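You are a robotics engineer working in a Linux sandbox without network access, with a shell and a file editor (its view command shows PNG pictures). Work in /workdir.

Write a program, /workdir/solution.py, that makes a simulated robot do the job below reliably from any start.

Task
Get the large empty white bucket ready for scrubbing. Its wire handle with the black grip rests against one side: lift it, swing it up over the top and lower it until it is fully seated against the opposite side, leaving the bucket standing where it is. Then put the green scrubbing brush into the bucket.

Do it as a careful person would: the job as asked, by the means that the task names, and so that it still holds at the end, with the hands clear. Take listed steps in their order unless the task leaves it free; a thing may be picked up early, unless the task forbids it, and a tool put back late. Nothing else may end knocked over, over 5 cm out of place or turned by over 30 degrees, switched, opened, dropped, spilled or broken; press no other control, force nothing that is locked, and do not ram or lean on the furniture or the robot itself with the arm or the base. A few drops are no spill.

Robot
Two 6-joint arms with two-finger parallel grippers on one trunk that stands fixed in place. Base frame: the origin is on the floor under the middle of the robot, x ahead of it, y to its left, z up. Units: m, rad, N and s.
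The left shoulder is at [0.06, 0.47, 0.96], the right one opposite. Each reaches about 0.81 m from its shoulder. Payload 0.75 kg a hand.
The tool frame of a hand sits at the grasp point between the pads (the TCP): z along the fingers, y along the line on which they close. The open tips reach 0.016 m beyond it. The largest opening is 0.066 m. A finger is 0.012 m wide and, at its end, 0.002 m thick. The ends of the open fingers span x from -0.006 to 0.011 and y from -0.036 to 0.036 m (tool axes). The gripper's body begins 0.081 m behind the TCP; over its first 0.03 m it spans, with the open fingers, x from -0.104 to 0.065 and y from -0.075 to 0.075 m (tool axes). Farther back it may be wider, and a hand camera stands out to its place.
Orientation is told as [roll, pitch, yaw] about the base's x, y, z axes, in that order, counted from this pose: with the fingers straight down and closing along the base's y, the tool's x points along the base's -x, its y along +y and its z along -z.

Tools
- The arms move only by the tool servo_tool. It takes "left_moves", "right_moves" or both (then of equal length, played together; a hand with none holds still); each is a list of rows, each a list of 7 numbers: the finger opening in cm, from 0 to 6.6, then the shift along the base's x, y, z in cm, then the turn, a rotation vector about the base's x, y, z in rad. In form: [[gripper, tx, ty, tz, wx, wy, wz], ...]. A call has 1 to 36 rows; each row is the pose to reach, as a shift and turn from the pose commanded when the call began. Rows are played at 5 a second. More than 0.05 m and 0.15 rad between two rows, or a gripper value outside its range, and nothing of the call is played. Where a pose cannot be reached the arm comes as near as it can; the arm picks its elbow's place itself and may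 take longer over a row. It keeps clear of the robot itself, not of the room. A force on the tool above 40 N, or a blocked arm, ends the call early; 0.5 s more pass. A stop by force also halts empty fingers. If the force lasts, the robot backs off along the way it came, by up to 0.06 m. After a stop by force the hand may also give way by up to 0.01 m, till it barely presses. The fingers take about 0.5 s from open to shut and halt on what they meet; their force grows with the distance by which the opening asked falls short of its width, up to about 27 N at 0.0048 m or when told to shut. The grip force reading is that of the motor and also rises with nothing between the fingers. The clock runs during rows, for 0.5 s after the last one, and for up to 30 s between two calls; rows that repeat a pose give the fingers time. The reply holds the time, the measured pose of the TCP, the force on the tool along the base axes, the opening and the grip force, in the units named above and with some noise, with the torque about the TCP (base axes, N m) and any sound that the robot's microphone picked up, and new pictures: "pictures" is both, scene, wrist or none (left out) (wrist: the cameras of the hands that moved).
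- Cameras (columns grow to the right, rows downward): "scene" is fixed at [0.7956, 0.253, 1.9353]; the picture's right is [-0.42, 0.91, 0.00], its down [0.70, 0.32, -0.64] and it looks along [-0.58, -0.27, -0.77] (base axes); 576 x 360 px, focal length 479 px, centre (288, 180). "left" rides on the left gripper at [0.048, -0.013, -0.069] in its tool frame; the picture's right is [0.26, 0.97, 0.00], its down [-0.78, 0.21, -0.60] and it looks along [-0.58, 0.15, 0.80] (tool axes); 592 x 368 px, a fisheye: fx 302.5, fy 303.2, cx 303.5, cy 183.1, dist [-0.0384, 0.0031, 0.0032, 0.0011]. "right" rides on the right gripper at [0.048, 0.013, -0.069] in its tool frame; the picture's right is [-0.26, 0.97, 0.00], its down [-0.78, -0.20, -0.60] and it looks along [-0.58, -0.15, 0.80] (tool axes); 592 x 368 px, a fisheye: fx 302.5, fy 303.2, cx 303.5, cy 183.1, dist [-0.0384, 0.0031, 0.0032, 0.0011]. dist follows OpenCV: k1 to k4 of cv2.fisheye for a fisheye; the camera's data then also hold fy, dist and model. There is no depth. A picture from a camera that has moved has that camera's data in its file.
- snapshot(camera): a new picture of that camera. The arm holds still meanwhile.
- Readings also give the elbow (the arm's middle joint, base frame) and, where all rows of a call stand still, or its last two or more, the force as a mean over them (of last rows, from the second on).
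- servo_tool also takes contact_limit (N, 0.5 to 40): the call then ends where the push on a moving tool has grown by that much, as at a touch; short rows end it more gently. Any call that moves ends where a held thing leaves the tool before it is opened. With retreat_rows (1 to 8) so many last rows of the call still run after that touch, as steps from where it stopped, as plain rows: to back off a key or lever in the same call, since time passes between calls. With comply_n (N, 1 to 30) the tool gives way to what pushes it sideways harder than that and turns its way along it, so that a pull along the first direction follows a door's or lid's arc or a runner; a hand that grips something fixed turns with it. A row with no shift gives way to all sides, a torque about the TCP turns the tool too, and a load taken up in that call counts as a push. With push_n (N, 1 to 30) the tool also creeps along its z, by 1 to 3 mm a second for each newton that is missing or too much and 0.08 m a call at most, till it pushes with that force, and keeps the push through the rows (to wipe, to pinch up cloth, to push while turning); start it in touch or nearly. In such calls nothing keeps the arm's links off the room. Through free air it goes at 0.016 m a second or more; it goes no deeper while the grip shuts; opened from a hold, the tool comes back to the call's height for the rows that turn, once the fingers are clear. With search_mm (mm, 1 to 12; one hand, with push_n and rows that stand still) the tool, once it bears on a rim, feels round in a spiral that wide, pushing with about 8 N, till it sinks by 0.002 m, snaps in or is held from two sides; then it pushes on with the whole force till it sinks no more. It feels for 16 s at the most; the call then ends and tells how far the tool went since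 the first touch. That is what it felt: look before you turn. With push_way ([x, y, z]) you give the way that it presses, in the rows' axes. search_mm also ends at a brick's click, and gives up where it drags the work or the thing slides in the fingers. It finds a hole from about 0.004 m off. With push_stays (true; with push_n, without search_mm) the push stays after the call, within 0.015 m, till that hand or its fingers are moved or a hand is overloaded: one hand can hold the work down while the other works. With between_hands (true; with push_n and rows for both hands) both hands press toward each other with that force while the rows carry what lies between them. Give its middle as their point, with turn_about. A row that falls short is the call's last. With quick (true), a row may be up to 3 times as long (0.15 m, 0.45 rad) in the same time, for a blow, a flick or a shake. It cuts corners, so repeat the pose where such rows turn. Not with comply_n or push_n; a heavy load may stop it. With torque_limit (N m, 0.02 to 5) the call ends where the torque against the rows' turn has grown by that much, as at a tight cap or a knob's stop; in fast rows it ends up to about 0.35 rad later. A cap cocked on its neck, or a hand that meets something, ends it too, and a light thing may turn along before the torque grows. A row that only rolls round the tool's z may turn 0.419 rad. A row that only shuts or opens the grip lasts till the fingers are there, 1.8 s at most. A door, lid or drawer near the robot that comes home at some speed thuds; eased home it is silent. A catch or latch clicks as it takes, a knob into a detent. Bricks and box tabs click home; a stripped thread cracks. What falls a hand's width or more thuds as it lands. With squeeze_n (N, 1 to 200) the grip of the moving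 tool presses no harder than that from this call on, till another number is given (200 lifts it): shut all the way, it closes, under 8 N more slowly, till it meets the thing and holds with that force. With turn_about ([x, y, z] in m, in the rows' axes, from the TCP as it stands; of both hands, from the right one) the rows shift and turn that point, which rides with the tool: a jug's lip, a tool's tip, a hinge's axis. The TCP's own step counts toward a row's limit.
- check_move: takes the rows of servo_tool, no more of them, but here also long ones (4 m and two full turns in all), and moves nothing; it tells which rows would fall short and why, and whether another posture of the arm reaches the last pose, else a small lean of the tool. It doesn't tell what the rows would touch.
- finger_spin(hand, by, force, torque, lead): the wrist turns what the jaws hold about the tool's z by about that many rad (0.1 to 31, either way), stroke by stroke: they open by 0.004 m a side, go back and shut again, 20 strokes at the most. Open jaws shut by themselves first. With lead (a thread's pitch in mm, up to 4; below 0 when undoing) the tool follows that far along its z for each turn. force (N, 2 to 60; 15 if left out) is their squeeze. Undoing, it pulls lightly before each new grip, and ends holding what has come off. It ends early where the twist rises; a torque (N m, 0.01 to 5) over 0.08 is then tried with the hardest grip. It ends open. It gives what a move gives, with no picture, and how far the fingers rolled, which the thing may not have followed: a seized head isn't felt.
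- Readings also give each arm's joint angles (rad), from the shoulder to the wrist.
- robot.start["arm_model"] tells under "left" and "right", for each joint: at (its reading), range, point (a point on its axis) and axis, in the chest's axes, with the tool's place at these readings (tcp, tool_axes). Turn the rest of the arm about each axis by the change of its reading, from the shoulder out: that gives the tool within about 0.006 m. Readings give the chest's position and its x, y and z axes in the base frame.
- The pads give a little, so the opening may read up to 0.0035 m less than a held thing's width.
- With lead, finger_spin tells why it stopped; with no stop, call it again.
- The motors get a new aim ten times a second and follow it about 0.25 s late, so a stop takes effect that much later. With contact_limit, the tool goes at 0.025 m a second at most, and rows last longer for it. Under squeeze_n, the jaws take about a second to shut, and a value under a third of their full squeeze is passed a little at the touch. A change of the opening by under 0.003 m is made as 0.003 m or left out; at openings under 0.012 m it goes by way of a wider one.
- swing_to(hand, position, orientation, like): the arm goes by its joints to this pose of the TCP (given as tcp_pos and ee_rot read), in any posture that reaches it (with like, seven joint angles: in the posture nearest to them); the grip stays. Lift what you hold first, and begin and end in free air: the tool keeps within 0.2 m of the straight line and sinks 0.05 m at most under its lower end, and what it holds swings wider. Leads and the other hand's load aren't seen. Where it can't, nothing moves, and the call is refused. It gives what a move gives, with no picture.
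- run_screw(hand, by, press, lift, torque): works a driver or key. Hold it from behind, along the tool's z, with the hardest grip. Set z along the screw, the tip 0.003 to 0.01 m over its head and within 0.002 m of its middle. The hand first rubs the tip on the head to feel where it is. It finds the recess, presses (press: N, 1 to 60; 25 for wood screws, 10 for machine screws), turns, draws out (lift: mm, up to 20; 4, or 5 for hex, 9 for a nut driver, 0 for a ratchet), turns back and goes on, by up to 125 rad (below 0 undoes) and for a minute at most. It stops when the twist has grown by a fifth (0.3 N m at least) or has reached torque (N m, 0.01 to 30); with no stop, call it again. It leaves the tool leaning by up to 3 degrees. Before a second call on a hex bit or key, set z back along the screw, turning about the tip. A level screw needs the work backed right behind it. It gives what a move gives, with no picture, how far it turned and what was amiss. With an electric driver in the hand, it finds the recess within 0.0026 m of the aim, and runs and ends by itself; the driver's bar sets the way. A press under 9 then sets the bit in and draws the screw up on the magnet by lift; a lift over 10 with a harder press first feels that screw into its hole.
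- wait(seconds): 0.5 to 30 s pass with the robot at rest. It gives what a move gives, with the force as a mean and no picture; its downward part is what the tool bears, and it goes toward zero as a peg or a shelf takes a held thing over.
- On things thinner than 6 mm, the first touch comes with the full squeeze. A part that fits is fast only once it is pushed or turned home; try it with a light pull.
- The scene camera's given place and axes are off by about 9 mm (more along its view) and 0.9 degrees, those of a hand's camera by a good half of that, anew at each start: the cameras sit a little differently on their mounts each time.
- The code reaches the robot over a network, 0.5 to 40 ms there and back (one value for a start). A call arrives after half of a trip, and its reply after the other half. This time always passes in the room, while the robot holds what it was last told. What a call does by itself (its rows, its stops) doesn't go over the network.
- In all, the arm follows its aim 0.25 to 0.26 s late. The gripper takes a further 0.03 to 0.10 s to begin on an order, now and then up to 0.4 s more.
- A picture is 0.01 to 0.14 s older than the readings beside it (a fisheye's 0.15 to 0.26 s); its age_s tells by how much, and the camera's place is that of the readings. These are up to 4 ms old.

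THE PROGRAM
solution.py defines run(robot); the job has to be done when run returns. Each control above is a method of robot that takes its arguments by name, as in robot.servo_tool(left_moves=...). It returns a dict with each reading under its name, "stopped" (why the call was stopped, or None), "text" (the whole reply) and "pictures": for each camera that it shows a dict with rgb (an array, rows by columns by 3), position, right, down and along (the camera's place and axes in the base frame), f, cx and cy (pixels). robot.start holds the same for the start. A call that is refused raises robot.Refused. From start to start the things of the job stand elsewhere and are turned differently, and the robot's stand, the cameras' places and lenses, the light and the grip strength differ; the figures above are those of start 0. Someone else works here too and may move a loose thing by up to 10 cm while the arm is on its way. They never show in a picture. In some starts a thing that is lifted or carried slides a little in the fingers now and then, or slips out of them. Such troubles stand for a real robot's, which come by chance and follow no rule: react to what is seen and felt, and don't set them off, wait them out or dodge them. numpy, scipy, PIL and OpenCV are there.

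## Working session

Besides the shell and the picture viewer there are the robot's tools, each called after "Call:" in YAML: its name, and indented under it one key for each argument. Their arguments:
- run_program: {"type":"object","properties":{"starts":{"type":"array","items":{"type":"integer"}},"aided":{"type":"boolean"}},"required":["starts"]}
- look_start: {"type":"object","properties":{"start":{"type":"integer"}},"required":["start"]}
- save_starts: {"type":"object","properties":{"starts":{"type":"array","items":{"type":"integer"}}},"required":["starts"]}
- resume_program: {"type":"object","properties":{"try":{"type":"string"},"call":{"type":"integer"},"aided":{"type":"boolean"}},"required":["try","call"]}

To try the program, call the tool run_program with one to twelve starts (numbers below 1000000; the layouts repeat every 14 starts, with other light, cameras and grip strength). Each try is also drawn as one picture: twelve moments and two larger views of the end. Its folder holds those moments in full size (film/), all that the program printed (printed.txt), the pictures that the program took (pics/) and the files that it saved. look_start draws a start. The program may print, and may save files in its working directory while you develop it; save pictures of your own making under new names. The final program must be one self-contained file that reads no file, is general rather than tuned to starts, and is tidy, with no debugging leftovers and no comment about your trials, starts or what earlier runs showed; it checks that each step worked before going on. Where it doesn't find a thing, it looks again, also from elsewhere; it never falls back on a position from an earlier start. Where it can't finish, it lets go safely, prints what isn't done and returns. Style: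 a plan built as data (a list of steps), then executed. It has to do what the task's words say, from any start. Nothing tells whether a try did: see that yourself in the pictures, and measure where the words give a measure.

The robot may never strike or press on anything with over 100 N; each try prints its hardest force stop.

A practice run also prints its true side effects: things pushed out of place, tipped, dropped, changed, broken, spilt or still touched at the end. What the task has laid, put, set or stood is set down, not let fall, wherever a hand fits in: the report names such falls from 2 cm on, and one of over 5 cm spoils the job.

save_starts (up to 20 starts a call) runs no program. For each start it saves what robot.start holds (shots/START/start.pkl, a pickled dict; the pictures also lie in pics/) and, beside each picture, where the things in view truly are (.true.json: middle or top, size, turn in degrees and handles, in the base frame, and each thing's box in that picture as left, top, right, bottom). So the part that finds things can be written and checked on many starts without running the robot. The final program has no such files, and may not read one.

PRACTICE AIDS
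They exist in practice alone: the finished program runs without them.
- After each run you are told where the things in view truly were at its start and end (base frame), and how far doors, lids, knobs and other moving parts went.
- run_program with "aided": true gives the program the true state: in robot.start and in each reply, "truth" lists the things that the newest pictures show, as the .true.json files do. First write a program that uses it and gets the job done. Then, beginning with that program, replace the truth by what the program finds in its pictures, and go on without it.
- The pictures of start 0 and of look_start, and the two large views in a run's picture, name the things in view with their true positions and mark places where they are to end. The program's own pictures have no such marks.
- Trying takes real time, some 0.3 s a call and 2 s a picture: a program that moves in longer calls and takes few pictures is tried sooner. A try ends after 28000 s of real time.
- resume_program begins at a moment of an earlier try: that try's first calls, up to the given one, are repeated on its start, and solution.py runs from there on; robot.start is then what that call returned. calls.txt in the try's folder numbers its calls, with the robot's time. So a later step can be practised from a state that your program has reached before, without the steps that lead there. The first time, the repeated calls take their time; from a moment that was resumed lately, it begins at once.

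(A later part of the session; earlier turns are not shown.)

```bash
cd /workdir; cat src/a_kin.py src/b_motion.py src/z_run.py
```

```text
"""Swings the bucket's wire handle over to its other side, then sets the scrubbing brush down in the bucket.

The bucket, its handle and the brush are found by laying their outlines on the edges in the cameras' pictures, which
also tells how the arms' readings err. One fingertip lifts the wire and bears it all the way round. The brush is taken
by its bar, passed to the other hand if that one reaches the bucket's floor better, and let go once it bears there.
The steps are listed in PLAN, at the end of this file.
"""
import copy
import itertools
from collections import Counter
from contextlib import suppress
from dataclasses import dataclass
from typing import Callable

import cv2
import numpy as np
from scipy.ndimage import minimum_filter, uniform_filter1d
from scipy.spatial.transform import Rotation

# ----------------------------------------------------------------------------
# Geometry helpers
# ----------------------------------------------------------------------------
X, Y, Z = np.eye(3)


def unit(v):
    v = np.asarray(v, float)
    return v / (np.linalg.norm(v, axis=-1, keepdims=True) + 1e-12)


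def norm(v):
    return np.linalg.norm(v, axis=-1)


def wrap(angle):
    return (angle + np.pi) % (2 * np.pi) - np.pi


def turn(axis, angle):
    """Rotation matrices about base axis 0, 1 or 2, for any array of angles."""
    angle = np.asarray(angle, float)
    i, j = (axis + 1) % 3, (axis + 2) % 3
    m = np.zeros(angle.shape + (3, 3))
    m[..., axis, axis] = 1
    m[..., i, i] = m[..., j, j] = np.cos(angle)
    m[..., j, i] = np.sin(angle)
    m[..., i, j] = -m[..., j, i]
    return m


def from_rotvec(w):
    return cv2.Rodrigues(np.array(w, float))[0]


def to_rotvec(m):
    return Rotation.from_matrix(m).as_rotvec()


def frame(z, y):
    """Axes with the given z, and y as near to the given one as can be."""
    z = unit(z)
    y = unit(y - z * np.sum(z * y, -1, keepdims=True))
    y, z = np.broadcast_arrays(y, z)
    return np.stack([np.cross(y, z), y, z], -1)


def apply(axes, v):
    return np.einsum('...ij,...j->...i', axes, v)


# ----------------------------------------------------------------------------
# The arms: kinematics and shape
# ----------------------------------------------------------------------------
SHOULDER = {'left': np.array([0.06, 0.47, 0.96]), 'right': np.array([0.06, -0.47, 0.96])}
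READING_SIGN = {'left': np.array([-1, 1, 1, -1, 1, -1]), 'right': np.ones(6)}
OTHER = {'left': 'right', 'right': 'left'}
UPPER_ARM, FOREARM, HAND, ELBOW_BEND = 0.30585, 0.3, 0.2, 0.19595
JOINT_LOW = np.array([-3.054, -1.815, 0.035, -3.054, -1.8326, -3.054])
JOINT_HIGH = np.array([3.054, 1.2217, 3.1067, 3.054, 2.199, 3.054])
FINGERS_DOWN = np.diag([-1.0, 1.0, -1.0])
FINGERTIP = np.array([0.0039, 0.0, 0.016])
OPEN = 0.066


def forward(hand, q):
    """TCP, tool axes, elbow and wrist for joint angles (..., 6)."""
    q = np.moveaxis(np.asarray(q, float), -1, 0)
    base = turn(2, q[0])
    elbow = SHOULDER[hand] + (base @ turn(1, q[1] + ELBOW_BEND))[..., 2] * UPPER_ARM
    axes = base @ turn(1, q[1] + q[2])
    wrist = elbow + axes[..., 2] * FOREARM
    axes = axes @ turn(2, q[3]) @ turn(1, q[4]) @ turn(2, q[5])
    return wrist + axes[..., 2] * HAND, axes, elbow, wrist


def inverse(hand, tcp, axes, flip):
    """Joint angles for tool poses (flip: sign of the wrist's bend), and how far they are from any limit."""
    w = tcp - axes[..., 2] * HAND - SHOULDER[hand]
    d = np.clip(norm(w), 0.05, UPPER_ARM + FOREARM - 1e-5)
    q0 = np.arctan2(w[..., 1], w[..., 0])
    q1 = (np.arctan2(norm(w[..., :2]), w[..., 2]) - ELBOW_BEND
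          - np.arccos((UPPER_ARM ** 2 + d ** 2 - FOREARM ** 2) / (2 * UPPER_ARM * d)))
    bend = np.pi - np.arccos((UPPER_ARM ** 2 + FOREARM ** 2 - d ** 2) / (2 * UPPER_ARM * FOREARM))
    m = np.swapaxes(turn(2, q0) @ turn(1, q1 + bend + ELBOW_BEND), -1, -2) @ axes
    q = np.stack([q0, q1, bend + ELBOW_BEND,
                  np.arctan2(flip * m[..., 1, 2], flip * m[..., 0, 2]),
                  flip * np.arccos(np.clip(m[..., 2, 2], -1, 1)),
                  np.arctan2(flip * m[..., 2, 1], -flip * m[..., 2, 0])], -1)
    room = np.minimum(q - JOINT_LOW, JOINT_HIGH - q).min(-1)
    return q, np.minimum.reduce([room, bend - 0.2, abs(q[..., 4]) - 0.15, 3 * (norm(w[..., :2]) - 0.07)])


def hand_spheres(hand, gap):
    """Spheres (x, y, z, radius) in tool axes that cover the hand."""
    side = np.sign(SHOULDER[hand][1])
    body = [[0.002, y, -0.088, 0.024] for y in (-0.058, -0.03, 0, 0.03, 0.058)]
    body += [[0.054, -0.013 * side, -0.077, 0.016], [0.04, -0.013 * side, -0.1, 0.018],
             [-0.078, 0, -0.112, 0.03], [-0.04, 0, -0.112, 0.02],
             [0, 0, -0.12, 0.032], [0, 0, -0.16, 0.03], [0, 0, -0.2, 0.034]]
    for s in (-1, 1):
        body += [[0, s * (gap / 2 + 0.016), -0.05, 0.024], [0.002, s * (gap / 2 + 0.009), -0.015, 0.013],
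                 [0.004, s * (gap / 2 + 0.003), 0.009, 0.007]]
    return np.array(body)


def arm_spheres(hand, q, tool):
    """Centres (..., n, 3) and radii (n) of the spheres that cover the arm and the given tool spheres."""
    tcp, axes, elbow, wrist = forward(hand, q)
    along = np.linspace(0, 1, 9)[:-1, None]
    fore = elbow[..., None, :] + (wrist - elbow)[..., None, :] * along
    upper = SHOULDER[hand] + (elbow - SHOULDER[hand])[..., None, :] * along[5::2]
    held = tcp[..., None, :] + tool[:, :3] @ np.swapaxes(axes, -1, -2)
    return np.concatenate([upper, fore, held], -2), np.r_[0.05, 0.05, 0.045, 0.04, [0.031] * 6, tool[:, 3]]


# ----------------------------------------------------------------------------
# Obstacles and paths
# ----------------------------------------------------------------------------
TABLE = 0.86
BUCKET_HEIGHT, RIM_RADIUS, FOOT_RADIUS, WALL_SLOPE = 0.265, 0.140, 0.1043, 0.1174


def outside(*gaps):
    """Distance to a solid from the distances to each of its faces."""
    gaps = np.stack(np.broadcast_arrays(*gaps), -1)
    return norm(np.maximum(gaps, 0)) + np.minimum(gaps.max(-1), 0)


def room_distance(p):
    """Distance to the bench, the things along its back, and the robot's pole and pedestals."""
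    x, y, z = np.moveaxis(p, -1, 0)
    return np.minimum.reduce([
        z - TABLE,
        outside(0.62 - x, 0.02 - y, z - 1.0),
        outside(0.52 - x, 0.5 - y, z - 1.08),
        np.hypot(x + 0.1, y) - 0.05,
        outside(np.hypot(x - 0.06, abs(y) - 0.47) - 0.07, z - 0.97)])


def bucket_distance(p, centre, hollow=False):
    """Distance to the bucket: to its wall alone, or to a solid that also holds its lowered handle."""
    r, z = norm(p[..., :2] - centre), p[..., 2] - TABLE
    wall = FOOT_RADIUS + np.clip(z, 0, BUCKET_HEIGHT) * (RIM_RADIUS - FOOT_RADIUS) / BUCKET_HEIGHT
    if hollow:
        return outside(abs(r - wall + 0.003) - 0.003, z - BUCKET_HEIGHT)
    return outside(r - wall - 0.015, z - BUCKET_HEIGHT)


def sphere_distance(p, centres, radii):
    return (norm(p[..., None, :] - centres) - radii).min(-1)


def fall_risk(p, centre):
    """Grows with the height from which a thing would fall here, and with the chance that it would leave the bench.

    The bench is known to reach as near to the robot as the foot of the bucket that stands on it.
    """
    fall, inward = p[..., 2] - TABLE - 0.04, p[..., 0] - centre[0] + FOOT_RADIUS
    return fall + 2.5 * np.maximum(np.minimum(0.03 + fall / 2, FOOT_RADIUS) - inward, 0)


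def joint_line(corners, step):
    return np.vstack([corners[:1]] + [np.linspace(a, b, int(abs(b - a).max() / step) + 2)[1:]
                                      for a, b in zip(corners, corners[1:])])


def joint_length(path):
    return norm(np.diff(path, axis=-2)).sum(-1)


def within_limits(q):
    return np.clip(q, JOINT_LOW + [0.1, 0.1, 0.5, 0.1, 0.1, 0.1], JOINT_HIGH - 0.1)


def free_of(clearance, margin, ends):
    """A function that tells whether a joint path keeps the margin, as far as its two ends allow."""
    at_ends = clearance(ends)

    def free(corners):
        line = joint_line(corners, 0.04)
        needed = np.minimum((at_ends - 0.004 + 0.06 * norm(line[:, None] - ends)).min(1), margin)
        flips = line[1:][line[1:, 4] * line[:-1, 4] <= 0]
        bent = forward('left', line)[3] - SHOULDER['left']
        return ((clearance(line) >= needed).all() and (norm(bent[:, :2]) > 0.05).all()
                and (len(flips) == 0 or clearance(flips).min() > 2 * margin))
    return free


def plan_path(start, goal, free, cost):
    """Corner points of a free joint path, straight if it can be and else of low cost; None if there is none."""
    if free([start, goal]):
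        return [start, goal]
    rng, found, lowest = np.random.default_rng(), None, np.inf
    for spread in np.repeat([0.25, 0.4, 0.6, 0.9], 150):
        corners = np.array([start, goal] if rng.random() < 0.6 else [start + (goal - start) * rng.random()])
        corners = within_limits(corners + spread * (rng.normal(size=corners.shape) * [0.7, 0.7, 0.7, 1, 1, 1]
                                                    - [0, 0.5, 0, 0, 0, 0]))
        path = np.vstack([start, corners, goal])
        price = cost(joint_line(path, 0.15))
        if price < lowest and abs(corners[:, 4]).min() > 0.3 and free(path):
            found, lowest = path, price
        if found is not None and rng.random() < 0.01:
            break
    return found


def ease_path(corners, free, cost):
    """Bends and smooths a free path, by ever smaller tries, wherever that lowers its cost."""
    rng, path = np.random.default_rng(), joint_line(corners, 0.15)
    along = np.linspace(0, 1, len(path))[1:-1, None]
    for size in np.geomspace(0.3, 0.02, 200):
        bumps = np.exp(-((along - rng.random((60, 1, 1))) / rng.uniform(0.08, 0.4, (60, 1, 1))) ** 2)
        tries = np.tile(path, (60, 1, 1))
        tries[:, 1:-1] = within_limits(path[1:-1] + bumps * (
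            np.diff(path, 2, axis=0) / 3 + np.sin(np.pi * along) * rng.normal(size=(60, 1, 6)) * size))
        gains = cost(path) - cost(tries)
        path = next((tries[i] for i in np.argsort(-gains)[:3] if gains[i] > 0 and free(tries[i])), path)
    return path


# ----------------------------------------------------------------------------
# Driving an arm
# ----------------------------------------------------------------------------
class Trouble(Exception):
    """A step did not go as it should."""


class Arm:
    """Drives one arm by its joints, making up for the errors of their readings and for the way they trail."""

    def __init__(self, robot, hand):
        self.robot, self.hand = robot, hand
        self.reading = robot.start
        self.error = np.zeros(6)
        self.learnt_lag = np.zeros((2, 6))
        self.home = self.aim = self.read_q
        self.adrift = True
        self.gap = OPEN
        self.load = np.zeros((0, 4))

    @property
    def read_q(self):
        return np.array(self.reading[self.hand + '_joint angles'])[[0, 1, 3, 4, 5, 6]] * READING_SIGN[self.hand]

    @property
    def q(self):
        return self.read_q + self.error

    @property
    def pose(self):
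        return forward(self.hand, self.q)[:2]

    @property
    def opening(self):
        return self.reading[self.hand + '_finger_gap']

    @property
    def has_brush(self):
        return self.gap == 0 and 0.011 < self.opening < 0.034

    def spheres(self, q=None):
        tool = np.vstack([hand_spheres(self.hand, self.opening), self.load])
        return arm_spheres(self.hand, self.q if q is None else q, tool)

    def lag(self, q):
        """How far each joint rests from its command after turning up (row 0) or down (row 1)."""
        tcp, _, elbow, wrist = forward(self.hand, q)
        lever = ((tcp + elbow + wrist) / 3 - SHOULDER[self.hand]) @ [np.cos(q[0]), np.sin(q[0]), 0]
        return self.learnt_lag + np.array([[-0.002, -0.0075 + 0.035 * lever, -0.001, -0.003, -0.002, -0.002],
                                           [0.004, 0.0105 + 0.09 * lever, 0.012, 0.002, 0.007, 0.004]])

    def fell_short(self):
        return Trouble(f"the {self.hand} arm fell short ({self.reading['stopped'] or 'it was not stopped'})")

    def _play(self, aims, gaps):
        """Plays joint aims as rows of servo_tool; False if the arm was stopped."""
        while len(aims):
            tcp, axes = forward(self.hand, np.vstack([self.aim, aims[:36]]))[:2]
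            turns = to_rotvec(axes[1:] @ axes[0].T)
            n = int(np.argmax(np.r_[norm(turns) > 2.5, True]))
            rows = np.c_[np.clip(gaps[:n] * 100, 0, 6.6), (tcp[1:n + 1] - tcp[0]) * 100, turns[:n]]
            self.reading = self.robot.servo_tool(**{self.hand + '_moves': rows.tolist()})
            self.aim, self.gap, aims, gaps = aims[n - 1], gaps[n - 1], aims[n:], gaps[n:]
            if self.reading['stopped'] or 'out of reach' in self.reading['text']:
                self.aim, self.adrift = self.read_q, True
                return False
        return True

    def follow(self, path, step=0.01, gaps=None):
        """Follows postures (and finger openings) by about a step (m) each row; False if it was stopped."""
        self.anchor()
        gaps = np.full(len(path), self.gap) if gaps is None else gaps
        corners = np.vstack([np.r_[self.read_q, self.gap], np.c_[path - self.error, gaps]])
        fine = joint_line(corners, 0.003)
        tcp, axes = forward(self.hand, fine[:, :6])[:2]
        turns = norm(to_rotvec(axes[1:] @ np.swapaxes(axes[:-1], 1, 2)))
        way = np.cumsum(np.maximum(norm(np.diff(tcp, axis=0)) / step, turns / min(6 * step, 0.1)))
        rows = fine[np.r_[1 + np.searchsorted(way, np.linspace(0, way[-1], int(way[-1]) + 2)[1:-1]), -1]]
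        aims, at, aim, moved = [], self.read_q, np.r_[self.aim, self.gap], np.zeros(6)
        for row in rows:
            q, lag = row[:6], self.lag(row[:6])
            due = abs(q - at) > 0.0015
            moved = np.where(due, np.where((q - at) * moved > 0, moved, 0) + q - at, moved)
            new = np.r_[np.where(due, q - np.where(q > at, lag[0], lag[1]), aim[:6]), row[6]]
            tcp, axes = forward(self.hand, [aim[:6], new[:6]])[:2]
            parts = int(max(norm(tcp[1] - tcp[0]) / 0.04, norm(to_rotvec(axes[1] @ axes[0].T)) / 0.13)) + 1
            aims.extend(np.linspace(aim, new, parts + 1)[1:])
            at, aim = np.where(due, q, at), new
        aims = np.array(aims)
        if not self._play(np.clip(aims[:, :6], JOINT_LOW + 0.005, JOINT_HIGH - 0.005), aims[:, 6]):
            return False
        left_over = np.clip(self.read_q - rows[-1, :6], -0.008, 0.008)
        self.learnt_lag += 0.3 * left_over * np.array([moved > 0.003, moved < -0.003])
        return True

    def swing(self, q):
        """One short hop with swing_to, which also fixes the commanded pose; False if it was stopped."""
        q = q - self.error
        tcp, axes = forward(self.hand, q)[:2]
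        self.reading = self.robot.swing_to(
            hand=self.hand, position=tcp.tolist(),
            orientation=Rotation.from_matrix(axes @ FINGERS_DOWN).as_euler('xyz').tolist(),
            like=np.insert(q * READING_SIGN[self.hand], 2, 0).tolist())
        self.adrift = bool(self.reading['stopped'])
        self.aim = self.read_q if self.adrift else q
        return not self.adrift

    def anchor(self):
        """At first and after a stop the commanded pose is only roughly known: commands the posture as it is."""
        if self.adrift:
            with suppress(self.robot.Refused):
                self.swing(self.q)

    def travel(self, goal, clearance, carrying_cost=None):
        """Goes to a posture through free air, gently with a load; where the wrist is nearly straight, it swings."""
        for margin in (0.03, 0.018):
            free = free_of(clearance, margin, np.array([self.q, goal]))
            corners = plan_path(self.q, goal, free, carrying_cost or joint_length)
            if corners is not None:
                break
        else:
            raise Trouble(f'the {self.hand} arm finds no free way')
        if carrying_cost:
            corners = ease_path(corners, free, carrying_cost)
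        path, step = joint_line(corners, 0.02)[1:], 0.02 if carrying_cost else 0.03
        straight = abs(path[:, 4] - self.error[4]) < 0.1
        for part in np.split(np.arange(len(path)), np.flatnonzero(np.diff(straight)) + 1):
            if straight[part[0]]:
                done = self.swing(path[min(part[-1] + 1, len(path) - 1)])
            else:
                done = self.follow(path[part], step)
            if not done or abs(self.q - path[part[-1]]).max() > 0.2:
                raise self.fell_short()

    def trace(self, tcp, axes, step=0.01, gaps=None):
        """Follows tool poses that lie close together, with the wrist bent as it is now."""
        path, room = inverse(self.hand, tcp, axes, np.sign(self.q[4]))
        if room.min() < -0.05 or abs(np.diff(np.vstack([self.q, path]), axis=0)).max() > 0.6:
            raise Trouble(f'a pose is beyond the {self.hand} arm')
        if not self.follow(path, step, gaps):
            raise self.fell_short()

    def move(self, tcp, axes, step=0.01, within=None):
        """Goes straight to a tool pose; with a tolerance, it corrects what is left a few times."""
        for _ in range(3):
            here, now = self.pose
            part = np.linspace(0, 1, 11)[1:, None]
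            between = Rotation.from_rotvec(part * to_rotvec(axes @ now.T)).as_matrix() @ now
            self.trace(here + (tcp - here) * part, between, step)
            if within is None or norm(self.pose[0] - tcp) < within:
                break

    def grip(self, gap):
        self._play(np.array([self.aim] * 3), np.full(3, gap))


# ----------------------------------------------------------------------------
# The plan, and carrying it out
# ----------------------------------------------------------------------------
@dataclass
class Step:
    """An action that checks its own result; the step to go back to if it fails; and when it isn't needed."""
    what: str
    action: Callable
    retry_from: str = None
    unless: Callable = None


PLAN = [
    Step('get the arms ready', Job.get_ready),
    Step('find the bucket', Job.find_bucket),
    Step('reach for the handle', Job.reach_for_wire, 'find the bucket', Job.handle_is_down),
    Step('lift the handle', Job.lift_handle, 'find the bucket', Job.handle_is_down),
    Step('swing the handle over the top', Job.swing_over, 'find the bucket', Job.handle_is_down),
    Step('lower the handle till it is seated', Job.lower_handle, 'find the bucket', Job.handle_is_down),
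    Step('see the handle seated', Job.check_handle, 'find the bucket', Job.brush_is_taken),
    Step('find the brush', Job.find_brush, None, Job.brush_is_taken),
    Step('pick up the brush', Job.pick_up_brush, 'find the brush', Job.brush_is_taken),
    Step('get the brush into the better hand', Job.pass_brush, 'find the brush', Job.brush_is_in),
    Step('bring the brush over the bucket', Job.bring_over_bucket, 'find the bucket', Job.brush_is_in),
    Step('set the brush down in the bucket', Job.set_down_brush, 'find the bucket', Job.brush_is_in),
    Step('see the brush in the bucket', Job.check_brush, 'find the brush', Job.brush_is_in),
    Step('take the hands clear', Job.clear_hands),
]
TRIES_PER_STEP = 7


def attempt(job, what, action):
    """Runs an action of the job; if it fails, prints why and gives False."""
    try:
        action(job)
        return True
    except (Trouble, job.robot.Refused, np.linalg.LinAlgError) as trouble:
        print(f'Could not {what}: {trouble}.')
        return False


def run(robot):
    job, names, failures = Job(robot), [step.what for step in PLAN], Counter()
    index = 0
    while index < len(PLAN):
        step = PLAN[index]
        if (step.unless and step.unless(job)) or attempt(job, step.what, step.action):
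            index += 1
            continue
        failures[step.what] += 1
        attempt(job, 'back off', Job.back_off)
        if failures[step.what] == TRIES_PER_STEP:
            if job.holder:
                attempt(job, 'lay the brush aside', Job.lay_brush_aside)
            attempt(job, 'take the hands clear', Job.clear_hands)
            print('Not done: ' + '; '.join(names[index:]) + '.')
            return
        index = names.index(step.retry_from or step.what)
    print('Done: the handle is seated on the other side and the brush is in the bucket.')
```

```bash
cd /workdir; cat src/c_vision.py; cat dev/mk.sh dev/lg.sh dev/hdr.py dev/ed.py; ls dev; ls; cat dev/faults.py
```

```text
# ----------------------------------------------------------------------------
# Cameras and the fitting of outlines
# ----------------------------------------------------------------------------
class Lens:
    """Maps between camera axes and pixels, for a pinhole or a fisheye."""

    def __init__(self, picture):
        self.focal = np.array([picture['f'], picture.get('fy', picture['f'])])
        self.centre = np.array([picture['cx'], picture['cy']])
        self.dist = picture['dist'] if picture.get('model') == 'fisheye' else None

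    def _warp(self, angle):
        return angle * np.polyval([*self.dist[::-1], 1], angle * angle)

    def pixels(self, p):
        if self.dist is None:
            return p[..., :2] / np.maximum(p[..., 2:], 1e-6) * self.focal + self.centre
        r = norm(p[..., :2]) + 1e-12
        return p[..., :2] * (self._warp(np.arctan2(r, p[..., 2])) / r)[..., None] * self.focal + self.centre

    def rays(self, pixels):
        m = (pixels - self.centre) / self.focal
        r = norm(m)[..., None]
        angle = np.arctan(r) if self.dist is None else r.copy()
        for _ in range(0 if self.dist is None else 8):
            angle -= self._warp(angle) - r
        return np.concatenate([unit(m) * np.sin(angle), np.cos(angle)], -1)


def sample(image, pixels):
    flat = pixels.reshape(-1, 2).astype(np.float32)
    grid = np.vstack([flat, np.zeros((-len(flat) % 1024, 2), np.float32)]).reshape(-1, 1024, 2)
    values = cv2.remap(image, grid, None, cv2.INTER_LINEAR, borderMode=cv2.BORDER_REPLICATE)
    return values.reshape(-1, *image.shape[2:])[:len(flat)].reshape(pixels.shape[:-1] + image.shape[2:])


def even_tones(rgb):
    """Smoothed picture in which an edge in the shade counts about as much as one in the light."""
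    return cv2.GaussianBlur(np.sqrt(rgb.astype(np.float32) + 8) / 5, (0, 0), 0.7)


def edges_across(image, pixels, normals, reach, polarity):
    """Offsets and strengths of the best edges along each normal (polarity 1: brighter ahead, 0: either way)."""
    s = np.arange(-reach - 1, reach + 1.01, 0.5)
    line = pixels[:, None] + s[:, None] * normals[:, None]
    sideways = (normals[:, ::-1] * [-1, 1])[:, None]
    values = sum(sample(image, line + k * sideways) for k in (-2, -0.7, 0.7, 2)) / 4
    step = values[:, 2:] - values[:, :-2]
    step = np.where(polarity[:, None] * step.mean(-1) < 0, 0, np.sqrt((step * step).mean(-1)))
    a, b, c = step[:, :-2], step[:, 1:-1], step[:, 2:]
    peaks = np.where((b >= a) & (b > c), b, 0)
    offsets = s[2:-2] + 0.5 * np.clip(0.5 * (a - c) / np.minimum(a - 2 * b + c, -1e-9), -1, 1)
    strongest = np.argsort(-peaks, 1)[:, :7]
    peaks = np.take_along_axis(peaks, strongest, 1)
    return np.take_along_axis(offsets, strongest, 1), np.clip((peaks - 0.006) / (peaks + 0.025), 0, 1)


@dataclass
class Fit:
    """quality: the share of an outline that lies on edges; support: its evidence, for comparing guesses."""
    x: np.ndarray
    information: np.ndarray
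    quality: float = 0.0
    support: float = -np.inf


def guess_steps(step, cov, slope, offsets, strength, weight, sigma, count=300):
    """Draws changes of the parameters by pairing a few points with edges, each in keeping with those before it."""
    rng, chance = np.random.default_rng(0), weight * strength.max(1) + 1e-9
    steps, cov = np.tile(step, (count, 1)), np.tile(cov, (count, 1, 1))
    for i in rng.choice(len(slope), (14, count), p=chance / chance.sum()):
        gain = apply(cov, slope[i])
        variance = (gain * slope[i]).sum(1) + sigma ** 2
        misses = offsets[i] - (steps * slope[i]).sum(1)[:, None]
        odds = strength[i] * np.exp(-0.25 * misses ** 2 / variance[:, None])
        miss = misses[np.arange(count), (odds / rng.exponential(size=odds.shape)).argmax(1)]
        share = gain * ((odds.max(1) > 0.05) / variance)[:, None]
        steps += share * miss[:, None]
        cov -= share[:, :, None] * gain[:, None]
    return steps


def align(image, blind, outline, project, mean, information, reaches, start=None):
    """Finds the parameters that lay an outline on a picture's edges, given a Gaussian prior.

    outline(x) gives points, the steps between them, polarities and weights; project(x, points) gives pixels.
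    """
    x, size = np.array(mean if start is None else start), len(mean)
    for reach in reaches:
        points, tangents, polarity, weight = outline(x)
        pixels = project(x, points)
        seen = (sample(blind, pixels) < 0.5) & (weight > 0)
        if seen.sum() < 12:
            return Fit(mean, information)
        points, tangents, polarity, weight, pixels = (v[seen] for v in (points, tangents, polarity, weight, pixels))
        along = (project(x, points + tangents * 0.01) - pixels) * 100
        normals, weight = unit(along)[:, ::-1] * [1, -1], weight * np.minimum(norm(along) / 4, 1.5)
        offsets, strength = edges_across(image, pixels, normals, reach, polarity)
        strength *= sample(blind, pixels[:, None] + offsets[..., None] * normals[:, None]) < 0.5
        slope = np.stack([((project(x + e * 1e-5, points) - pixels) * normals).sum(1) * 1e5 for e in np.eye(size)], 1)
        pull = information @ (mean - x)

        def judge(steps, sigma):
            match = strength * np.exp(-0.5 * (((steps @ slope.T)[..., None] - offsets) / sigma) ** 2)
            away = x + steps - mean
            return match.max(-1) @ weight - 0.5 * ((away @ information) * away).sum(1), match

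        sigma, steps = max(0.8, reach / 14), np.zeros((1, size))
        if reach > 3:
            guesses = guess_steps(mean - x, np.linalg.inv(information), slope, offsets, strength, weight, sigma)
            steps = np.vstack([steps, guesses[np.argsort(-judge(guesses, 1.5 * sigma)[0])[:24]]])
        for s in sigma * np.array([2.5, 2, 1.5, 1.2, 1, 1, 1]):
            match = judge(steps, s)[1]
            w = match.max(-1) * weight / s ** 2
            hessian = (slope.T * w[:, None]) @ slope + information
            target = offsets[np.arange(len(points)), match.argmax(-1)]
            steps = np.linalg.solve(hessian, ((w * target) @ slope + pull)[..., None])[..., 0]
        score, match = judge(steps, sigma)
        top = score.argmax()
        x = x + steps[top]
    return Fit(x, hessian[top], match[top].max(-1) @ weight / weight.sum(), score[top] - 0.3 * weight.sum())


# ----------------------------------------------------------------------------
# The hand cameras, placed by the fingertips that they see
# ----------------------------------------------------------------------------
def finger_edges(side, gap):
    """Front and rear corner of a fingertip, and the directions of the edges that run back from them."""
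    return (np.array([0.0088, side * (gap / 2 + 0.0022), 0.016]), np.array([-0.001, side * gap / 2, 0.016]),
            np.array([0.207, side * 0.418, -1]), np.array([-0.36, side * 0.1, -1]))


def finger_outline(gap):
    points, tangents = [], []
    for side in (-1, 1):
        front, rear, front_way, rear_way = finger_edges(side, gap)
        points += [front + np.linspace(0.002, 0.022, 12)[:, None] * front_way,
                   rear + np.linspace(0.002, 0.008, 8)[:, None] * X,
                   rear + np.linspace(0.003, 0.035, 12)[:, None] * rear_way]
        tangents += [np.tile(side * front_way, (12, 1)), np.tile(side * X, (8, 1)), np.tile(-side * rear_way, (12, 1))]
    return np.vstack(points), 0.0013 * np.vstack(tangents), np.ones(64), np.ones(64)


def nominal_mount(hand):
    side = np.sign(SHOULDER[hand][1])
    axes = frame([-0.577, 0.153 * side, 0.802], np.cross([-0.577, 0.153 * side, 0.802], [0.256 * side, 0.967, 0]))
    return np.array([0.048, -0.013 * side, -0.069]), axes


def shifted(pose, change):
    return pose[0] + change[:3], from_rotvec(change[3:]) @ pose[1]


def find_mount(hand, picture, gap):
    """Position and axes of a hand's camera in the tool frame, and how well its picture shows them."""
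    lens, mount = Lens(picture), nominal_mount(hand)
    information = np.diag([0, 0, 0, 1, 1, 1]) / 0.005 ** 2
    information[:3, :3] = mount[1] @ np.diag(np.array([0.0032, 0.0032, 0.008]) ** -2) @ mount[1].T

    def project(x, points):
        position, axes = shifted(mount, x)
        return lens.pixels((points - position) @ axes)

    fit = align(even_tones(picture['rgb']), np.zeros(picture['rgb'].shape[:2], np.float32),
                lambda x: finger_outline(gap), project, np.zeros(6), information, (36, 16, 6, 3))
    return shifted(mount, fit.x), fit.quality


def blind_spots(lens, shape, mount=None, gap=None):
    """1 at the picture's border and, for a hand's camera, where the fingers are in the way."""
    blind = np.zeros(shape, np.uint8)
    if mount is not None:
        back = np.linspace(0, 0.075, 10)[:, None]
        for side in (-1, 1):
            front, rear, front_way, rear_way = finger_edges(side, gap)
            edge = np.vstack([front + back[::-1] * front_way, rear + back * rear_way])
            edge = lens.pixels((edge - mount[0]) @ mount[1])
            far = shape[1] / 2 + side * 600
            corners = np.vstack([edge, [[edge[-1, 0], 600], [far, 600], [far, edge[0, 1]]]])
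            cv2.fillPoly(blind, [corners.round().astype(np.int32)], 1)
        blind[norm(np.indices(shape)[::-1].transpose(1, 2, 0) - lens.centre) > 300] = 1
        blind = cv2.dilate(blind, np.ones((9, 9), np.uint8))
    blind[:2] = blind[-2:] = blind[:, :2] = blind[:, -2:] = 1
    return blind.astype(np.float32)
#!/bin/bash
cd /workdir; cat src/[a-y]_*.py dev/util.py dev/wrap.py src/z_run.py dev/tail.py "$@" > solution.py; python3 -m py_compile solution.py
#!/bin/bash
# compact log
awk '{k=$1" "$2; if ($2=="brush" && k==p) {if ($4>q) {b=$0;q=$4}} else {if (b!="") print b; b=$0; q=$4}; p=k} END{print b}' /workdir/runs/$1/log.txt | sed -e 's/  */ /g' -e 's/\[ /[/g' -e 's/\. / /g' -e 's/\.\]/]/g' -e 's/array//g' | cut -c1-175
import glob,sys,json,time; sys.path.insert(0,'dev'); from sheet import sheet; from zoom import zoom
for f in sorted(glob.glob('src/[a-y]_*.py'))+['dev/util.py']: exec(open(f).read())
LAY=[]
for s in range(14):
    T={t['name']:t for t in json.load(open(f'shots/{s}/pics/000_scene.true.json'))['things']}
    LAY.append((np.array(T['bucket']['centre'][:2]),np.radians(T['bucket']['yaw']-90),np.array(T['scrubbing brush']['centre'][:2]),np.radians(T['scrubbing brush']['yaw'])))
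def rep(f,old,new):
    s=open(f).read(); assert s.count(old)==1,(f,old,s.count(old)); open(f,'w').write(s.replace(old,new))
def between(f,a,b,new):
    s=open(f).read(); i=s.index(a); j=s.index(b,i); open(f,'w').write(s[:i]+new+s[j:])
ba.pkl
ba.py
ba2.py
bench1.py
bench2.py
brushfit.py
brushfit2.py
c.png
c1.png
c_new.py
cam0.py
carry0.py
crop.py
e1.py
e2.py
e3.py
e4.py
e5.py
e6.py
e7.py
e8.py
e9.py
ed.py
edge0.py
edge1.py
faults.py
final_034.py
final_041.py
final_044.py
fing.py
fit0.py
hdr.py
held.py
hyp.py
hyp2.py
kin0.py
lg.sh
lib0.py
lift0.py
lift1.py
lift2.py
lift3.py
lift4.py
lifts.pkl
lifts2.pkl
lifts3.pkl
low.py
m_left_0.png
m_left_1.png
m_right_0.png
m_right_1.png
m_scene_0.png
m_scene_1.png
mk.sh
mont.py
p14.txt
plan14.py
plans_new1.pkl
plans_new2.pkl
plans_old.pkl
replay.py
sheet.py
sol_024.py
sol_030.py
sol_log.py
src_044
sw0.py
sw14.py
swingonly.py
t.py
tail.py
util.py
wrap.py
x1.py
zoom.py
__pycache__
dev
pics
runs
shots
solution.py
src
start0

FIRED=set()
def once(tag):
    if tag not in FIRED: FIRED.add(tag); raise Trouble('INJECTED '+tag)
_lab=Job.look_at_brush
def lab(s,hand,shift,*a,**k):
    r=_lab(s,hand,shift,*a,**k)
    if shift==0.003: once('last look, '+('passing' if s.holder else 'picking'))
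    return r
Job.look_at_brush=lab
_ch=Job.check_hold
def ch(s):
    _ch(s)
    if s.arms[s.holder].pose[0][2]<1.05 and LAST['step'].startswith('set the brush'):
        s.arms[s.holder].adrift=True; once('deep in the bucket')
Job.check_hold=ch
```

```bash
cd /workdir; cat dev/util.py dev/wrap.py dev/tail.py dev/x1.py; ls runs | tail -30; ls runs/048_start5009 runs/048_start5009/pics | head -100; cat runs/048_start5009/printed.txt | tail -50
```

```text
import pickle
np.set_printoptions(suppress=True,linewidth=200,precision=3)
def truth(r,name):
    t=r['truth']; t=t['things'] if isinstance(t,dict) else t
    t=[x for x in t if x['name']==name]
    return t[0] if t else None
def dots(im,uv,col=(255,0,0),k=1,r=1):
    for u in uv:
        if abs(u).max()<3000: cv2.circle(im,(int((u[0]+.5)*k*8-4),int((u[1]+.5)*k*8-4)),int(r*8),col,-1,cv2.LINE_AA,3)
def dumpview(v): return vars(v)|{'lens':vars(v.lens),'tones':0,'green':0,'is_green':0}
def loadview(d):
    v=View.__new__(View); v.__dict__.update(d); v.lens=Lens.__new__(Lens); v.lens.__dict__.update(d['lens']); v.tones=even_tones(v.rgb); v.green,v.is_green=greenness(v.rgb); return v
def look_q(A,eye,target,cl,mount):
    a=unit(target-eye); best=None
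    F=frame(a,np.array([.45,.89,.3]))@turn(2,np.arange(0,6.28,.1))@turn(0,-.25); R=F@mount[1].T; p=eye-R@mount[0]
    for flip in (1,-1):
        q,room=inverse(A.hand,p,R,flip); ok=(room>.1)&(cl(q)>.02)
        for x in q[ok]:
            c=abs(x-A.q).sum()+2*(flip<0)
            if best is None or c<best[0]: best=c,x
def loadpic(f):
    import json
    d=json.load(open(f[:-4]+'.json')); d['rgb']=cv2.imread(f)[...,::-1].copy(); return d
def overlay(v,B,tag='',gamma=.7):
    x=B.mean[np.r_[ERRORS[v.name],18:22]]; eye=(v.pose(x[:6])[0]-[x[6],x[7],TABLE])@turn(2,x[8]); o=bucket_outline(eye,x[9])
    im=(255*(v.rgb[...,::-1]/255)**gamma).astype(np.uint8).copy(); dots(im,v.pixels(x[:6],posed(o[0][o[3]>0],x[9])@turn(2,x[8]).T+[x[6],x[7],TABLE]),(0,0,255),1,.6); cv2.putText(im,tag,(5,20),0,.6,(0,200,0),2); return im
def boverlay(v,cam,pose,tag='',gamma=.7):
    im=(255*(v.rgb[...,::-1]/255)**gamma).astype(np.uint8).copy()
    if pose is not None:
        o=brush_outline((cam[0]-pose[0])@pose[1]); dots(im,v.lens.pixels((o[0][o[3]>0]@pose[1].T+pose[0]-cam[0])@cam[1]),(0,0,255),1,.6)
    cv2.putText(im,tag,(5,20),0,.6,(0,200,255),2); return im
def rpy(R): return np.degrees(Rotation.from_matrix(R).as_euler('xyz')).round()

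LOG=[]; LAST={}
class Spy:
    def __init__(s,robot): s._r=robot; s.start=robot.start; s.Refused=robot.Refused; LAST['r']=robot.start
    def __getattr__(s,k):
        def f(**kw):
            r=getattr(s._r,k)(**kw); LAST['r']=r; LAST['t']=r.get('time',LAST.get('t'))
            if r.get('stopped') or 'out of reach' in r['text']: print('   !!',k,r['stopped'],[l for l in r['text'].split('\n') if 'reach' in l][:2])
            return r
        return f
def tr():
    r=LAST['r']
    if 'truth' not in r: return ''
    hd,bk=truth(r,'bucket handle'),truth(r,'bucket')
    return (' | psi %.2f'%np.radians(90-hd['now']) if hd else '')+(' %s %.0f t%d'%(bk['centre'][:2],(bk['yaw']-90)%360,bk['tilt']) if bk else '')
_pic=Job.picture
def picture(s,name):
    v=_pic(s,name); LAST['v']=v; LOG.append((dumpview(v),copy.deepcopy(vars(s.belief)),LAST['r'].get('truth'),LAST.get('step'))); return v
Job.picture=picture
_seeing=Belief.seeing
def tipr(s,hand):
    B=s.belief; A=s.arms[hand]; p,R=A.pose; T=np.array([p+R@[xx,y*A.opening/2,.016] for y in (1,-1) for xx in(-.001,.004,.0088)])-[*B.centre,TABLE]; T=T[np.argsort(T[:,2])][:3]
    return 'r %.1f z %.1f'%(norm(T-HINGE_HEIGHT*Z).min()*1000,T[1,2]*1000)
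def report(s,tag,pre=''):
    v=LAST['v']; B=s.belief; cv2.imwrite('fit%02d.jpg'%(len(LOG)-1),overlay(v,B,'        '+tag)); tips=''
    if v.name!='scene':
        tips=pre+' > '+tipr(s,v.name)
    print('%2d %-7s q %.2f'%(len(LOG)-1,tag,B.quality),v.name[0],(B.mean[ERRORS[v.name]]*1000).round(),tips,'psi %.2f'%B.mean[HANDLE],B.centre,'%.0f'%(np.degrees(B.mean[HEADING])%360),tr())
_look=Job.look_at_bucket
def look(s,*a,**k):
    pre=tipr(s,a[0])
    try: _look(s,*a,**k)
    except Trouble: report(s,'UNSEEN'); raise
    report(s,'look',pre)
Job.look_at_bucket=look
_or=orient_bucket
def orient_bucket(*a):
    b,lead=_or(*a); print('   orient q %.2f lead %.0f'%(b.quality,lead)); return b,lead
def savelog(): pickle.dump(LOG,open('log.pkl','wb'))
def trb():
    r=LAST['r']
    if 'truth' not in r: return ''
    b=truth(r,'scrubbing brush')
    return ' | brush %s yaw %.0f tilt %d low %.3f'%(b['centre'],b['yaw'],b['tilt'],b['foot_top_z'][0]) if b else ''
_fb=fit_brush
def fit_brush(view,cam,pose,spread,reaches):
    S=_fb(view,cam,pose,spread,reaches)
    if len(reaches)==5:
        held=cam is view.mount; d=chained(inverted(pose),S.pose); J=LAST['J']; A=J.arms[view.name]
        cv2.imwrite('fit%02d.jpg'%(len(LOG)-1),boverlay(view,cam,S.pose,'        '+('held' if held else 'brush')))
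        W=chained(A.pose,S.pose) if held else S.pose
        print('%2d %-7s q %.2f'%(len(LOG)-1,'held' if held else 'brush',S.quality),view.name[0],'d',(d[0]*1000).round(),rpy(d[1]),'at',W[0]+W[1]@BRUSH_MIDDLE,rpy(W[1]),'gap %.4f'%A.opening,trb())
    return S
_lb=locate_brush
def locate_brush(view,cam):
    S=_lb(view,cam); cv2.imwrite('fit%02d.jpg'%(len(LOG)-1),boverlay(view,cam,S and S.pose,'        locate'))
    print('%2d locate '%(len(LOG)-1),S and ('q %.2f'%S.quality,S.pose[0]+S.pose[1]@BRUSH_MIDDLE,rpy(S.pose[1])),trb()); return S
def desc(g):
    z=g.pose[1][:,2]; end=np.sign(g.pose[0][0]); return '%s end%+d t%.0f cam-%s'%(g.hand[0],end,np.degrees(np.arcsin(abs(z[0]))),'out' if g.pose[1][0,0]*end>0 else 'in')
_tb=Job.take_brush
def take_brush(s,g): print('   take',desc(g)); _tb(s,g)
Job.take_brush=take_brush

_init=Job.__init__
def init(s,robot): _init(s,Spy(robot)); LAST['J']=s
Job.__init__=init
_fbk=Job.find_bucket
def fbk(s): _fbk(s); report(s,'found')
Job.find_bucket=fbk
_rh=recover_handle
def recover_handle(*a):
    b,lead=_rh(*a); print('   recover q %.2f lead %.0f psi %.2f'%(b.quality,lead,b.mean[HANDLE])); return b,lead
_cs=choose_swing
def choose_swing(b,h):
    w=_cs(b,h); print('   swing',w.hand,w.side,w.flip,w.place,w.first_slant,w.last_slant,[round(float(m[1]),2) for m in LAST['J'].mounts.values()]); return w
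import sys,io
_attempt=attempt
def attempt(job,what,action):
    LAST['step']=what; print('==',what,LAST.get('t')); return _attempt(job,what,action)
_run=run
def run(robot):
    out=sys.stdout; sys.stdout=buf=io.StringIO()
    try: _run(robot)
    finally:
        sys.stdout=out; savelog(); open('log.txt','w').write(buf.getvalue())
        for l in buf.getvalue().split('\n'):
            if any(k in l for k in ('Could','Done','Not done','!!','take l','take r','swing l','swing r')): print(l[:190])

_best=best
def best(bs):
    bs=list(bs)
    if sys._getframe(1).f_code.co_name=='look_at_bucket':
        print('   hyp',' '.join('[psi %.2f s %.1f q %.2f]'%(b.mean[HANDLE],b.support,b.quality) for b in bs))
    return _best(bs)
043_start210
043_start211
043_start3014
044_start5006
044_start5007
044_start5008
044_start5009
044_start5010
044_start5011
044_start5012
044_start5013
044_start5014
044_start5015
044_start5016
044_start5017
045_start5007
045_start5009
045_start5015
046_start5007
047_start5007
048_start201
048_start202
048_start205
048_start3014
048_start3017
048_start3021
048_start5007
048_start5009
048_start5014
048_start5015
runs/048_start5009:
calls.txt
film
film.png
fit01.jpg
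fit02.jpg
fit03.jpg
fit04.jpg
fit05.jpg
fit06.jpg
fit07.jpg
fit08.jpg
fit09.jpg
fit10.jpg
fit11.jpg
fit12.jpg
fit13.jpg
fit14.jpg
fit16.jpg
fit17.jpg
fit18.jpg
fit19.jpg
fit20.jpg
fit23.jpg
fit25.jpg
fit26.jpg
fit27.jpg
fit28.jpg
fit31.jpg
fit33.jpg
fit35.jpg
fit37.jpg
log.pkl
log.txt
pics
printed.txt
solution.py

runs/048_start5009/pics:
000_left.json
000_left.png
000_right.json
000_right.png
000_scene.json
000_scene.png
004_scene.json
004_scene.png
008_right.json
008_right.png
014_left.json
014_left.png
019_left.json
019_left.png
024_left.json
024_left.png
036_left.json
036_left.png
040_left.json
040_left.png
044_left.json
044_left.png
047_left.json
047_left.png
051_left.json
051_left.png
054_left.json
054_left.png
061_left.json
061_left.png
068_left.json
068_left.png
072_left.json
072_left.png
077_right.json
077_right.png
081_scene.json
081_scene.png
084_left.json
084_left.png
089_left.json
089_left.png
092_left.json
092_left.png
096_left.json
096_left.png
100_left.json
100_left.png
106_left.json
106_left.png
114_scene.json
114_scene.png
117_left.json
117_left.png
122_scene.json
122_scene.png
125_left.json
125_left.png
129_left.json
129_left.png
132_left.json
   swing left -1 1 0.8 0.0 0.3 [0.87, 0.86]
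   swing left -1 1 0.6 0.0 0.6 [0.87, 0.86]
   take l end-1 t58 cam-in
Could not pick up the brush: the brush slipped out of the hand.
Could not pick up the brush: there is no way to take the brush from where it lies to the floor of the bucket.
   take l end-1 t45 cam-out
   !! servo_tool stopped in row 1 (left hand): the force on the tool passed its limit at 40 N (the readings are from after the stop); the commanded pose is now the measured one []
Could not pick up the brush: the brush slipped out of the hand.
Could not pick up the brush: there is no way to take the brush from where it lies to the floor of the bucket.
Could not pick up the brush: there is no way to take the brush from where it lies to the floor of the bucket.
Could not pick up the brush: there is no way to take the brush from where it lies to the floor of the bucket.
Could not pick up the brush: there is no way to take the brush from where it lies to the floor of the bucket.
Not done: pick up the brush; get the brush into the better hand; bring the brush over the bucket; set the brush down in the bucket; see the brush in the bucket; take the hands clear.
```

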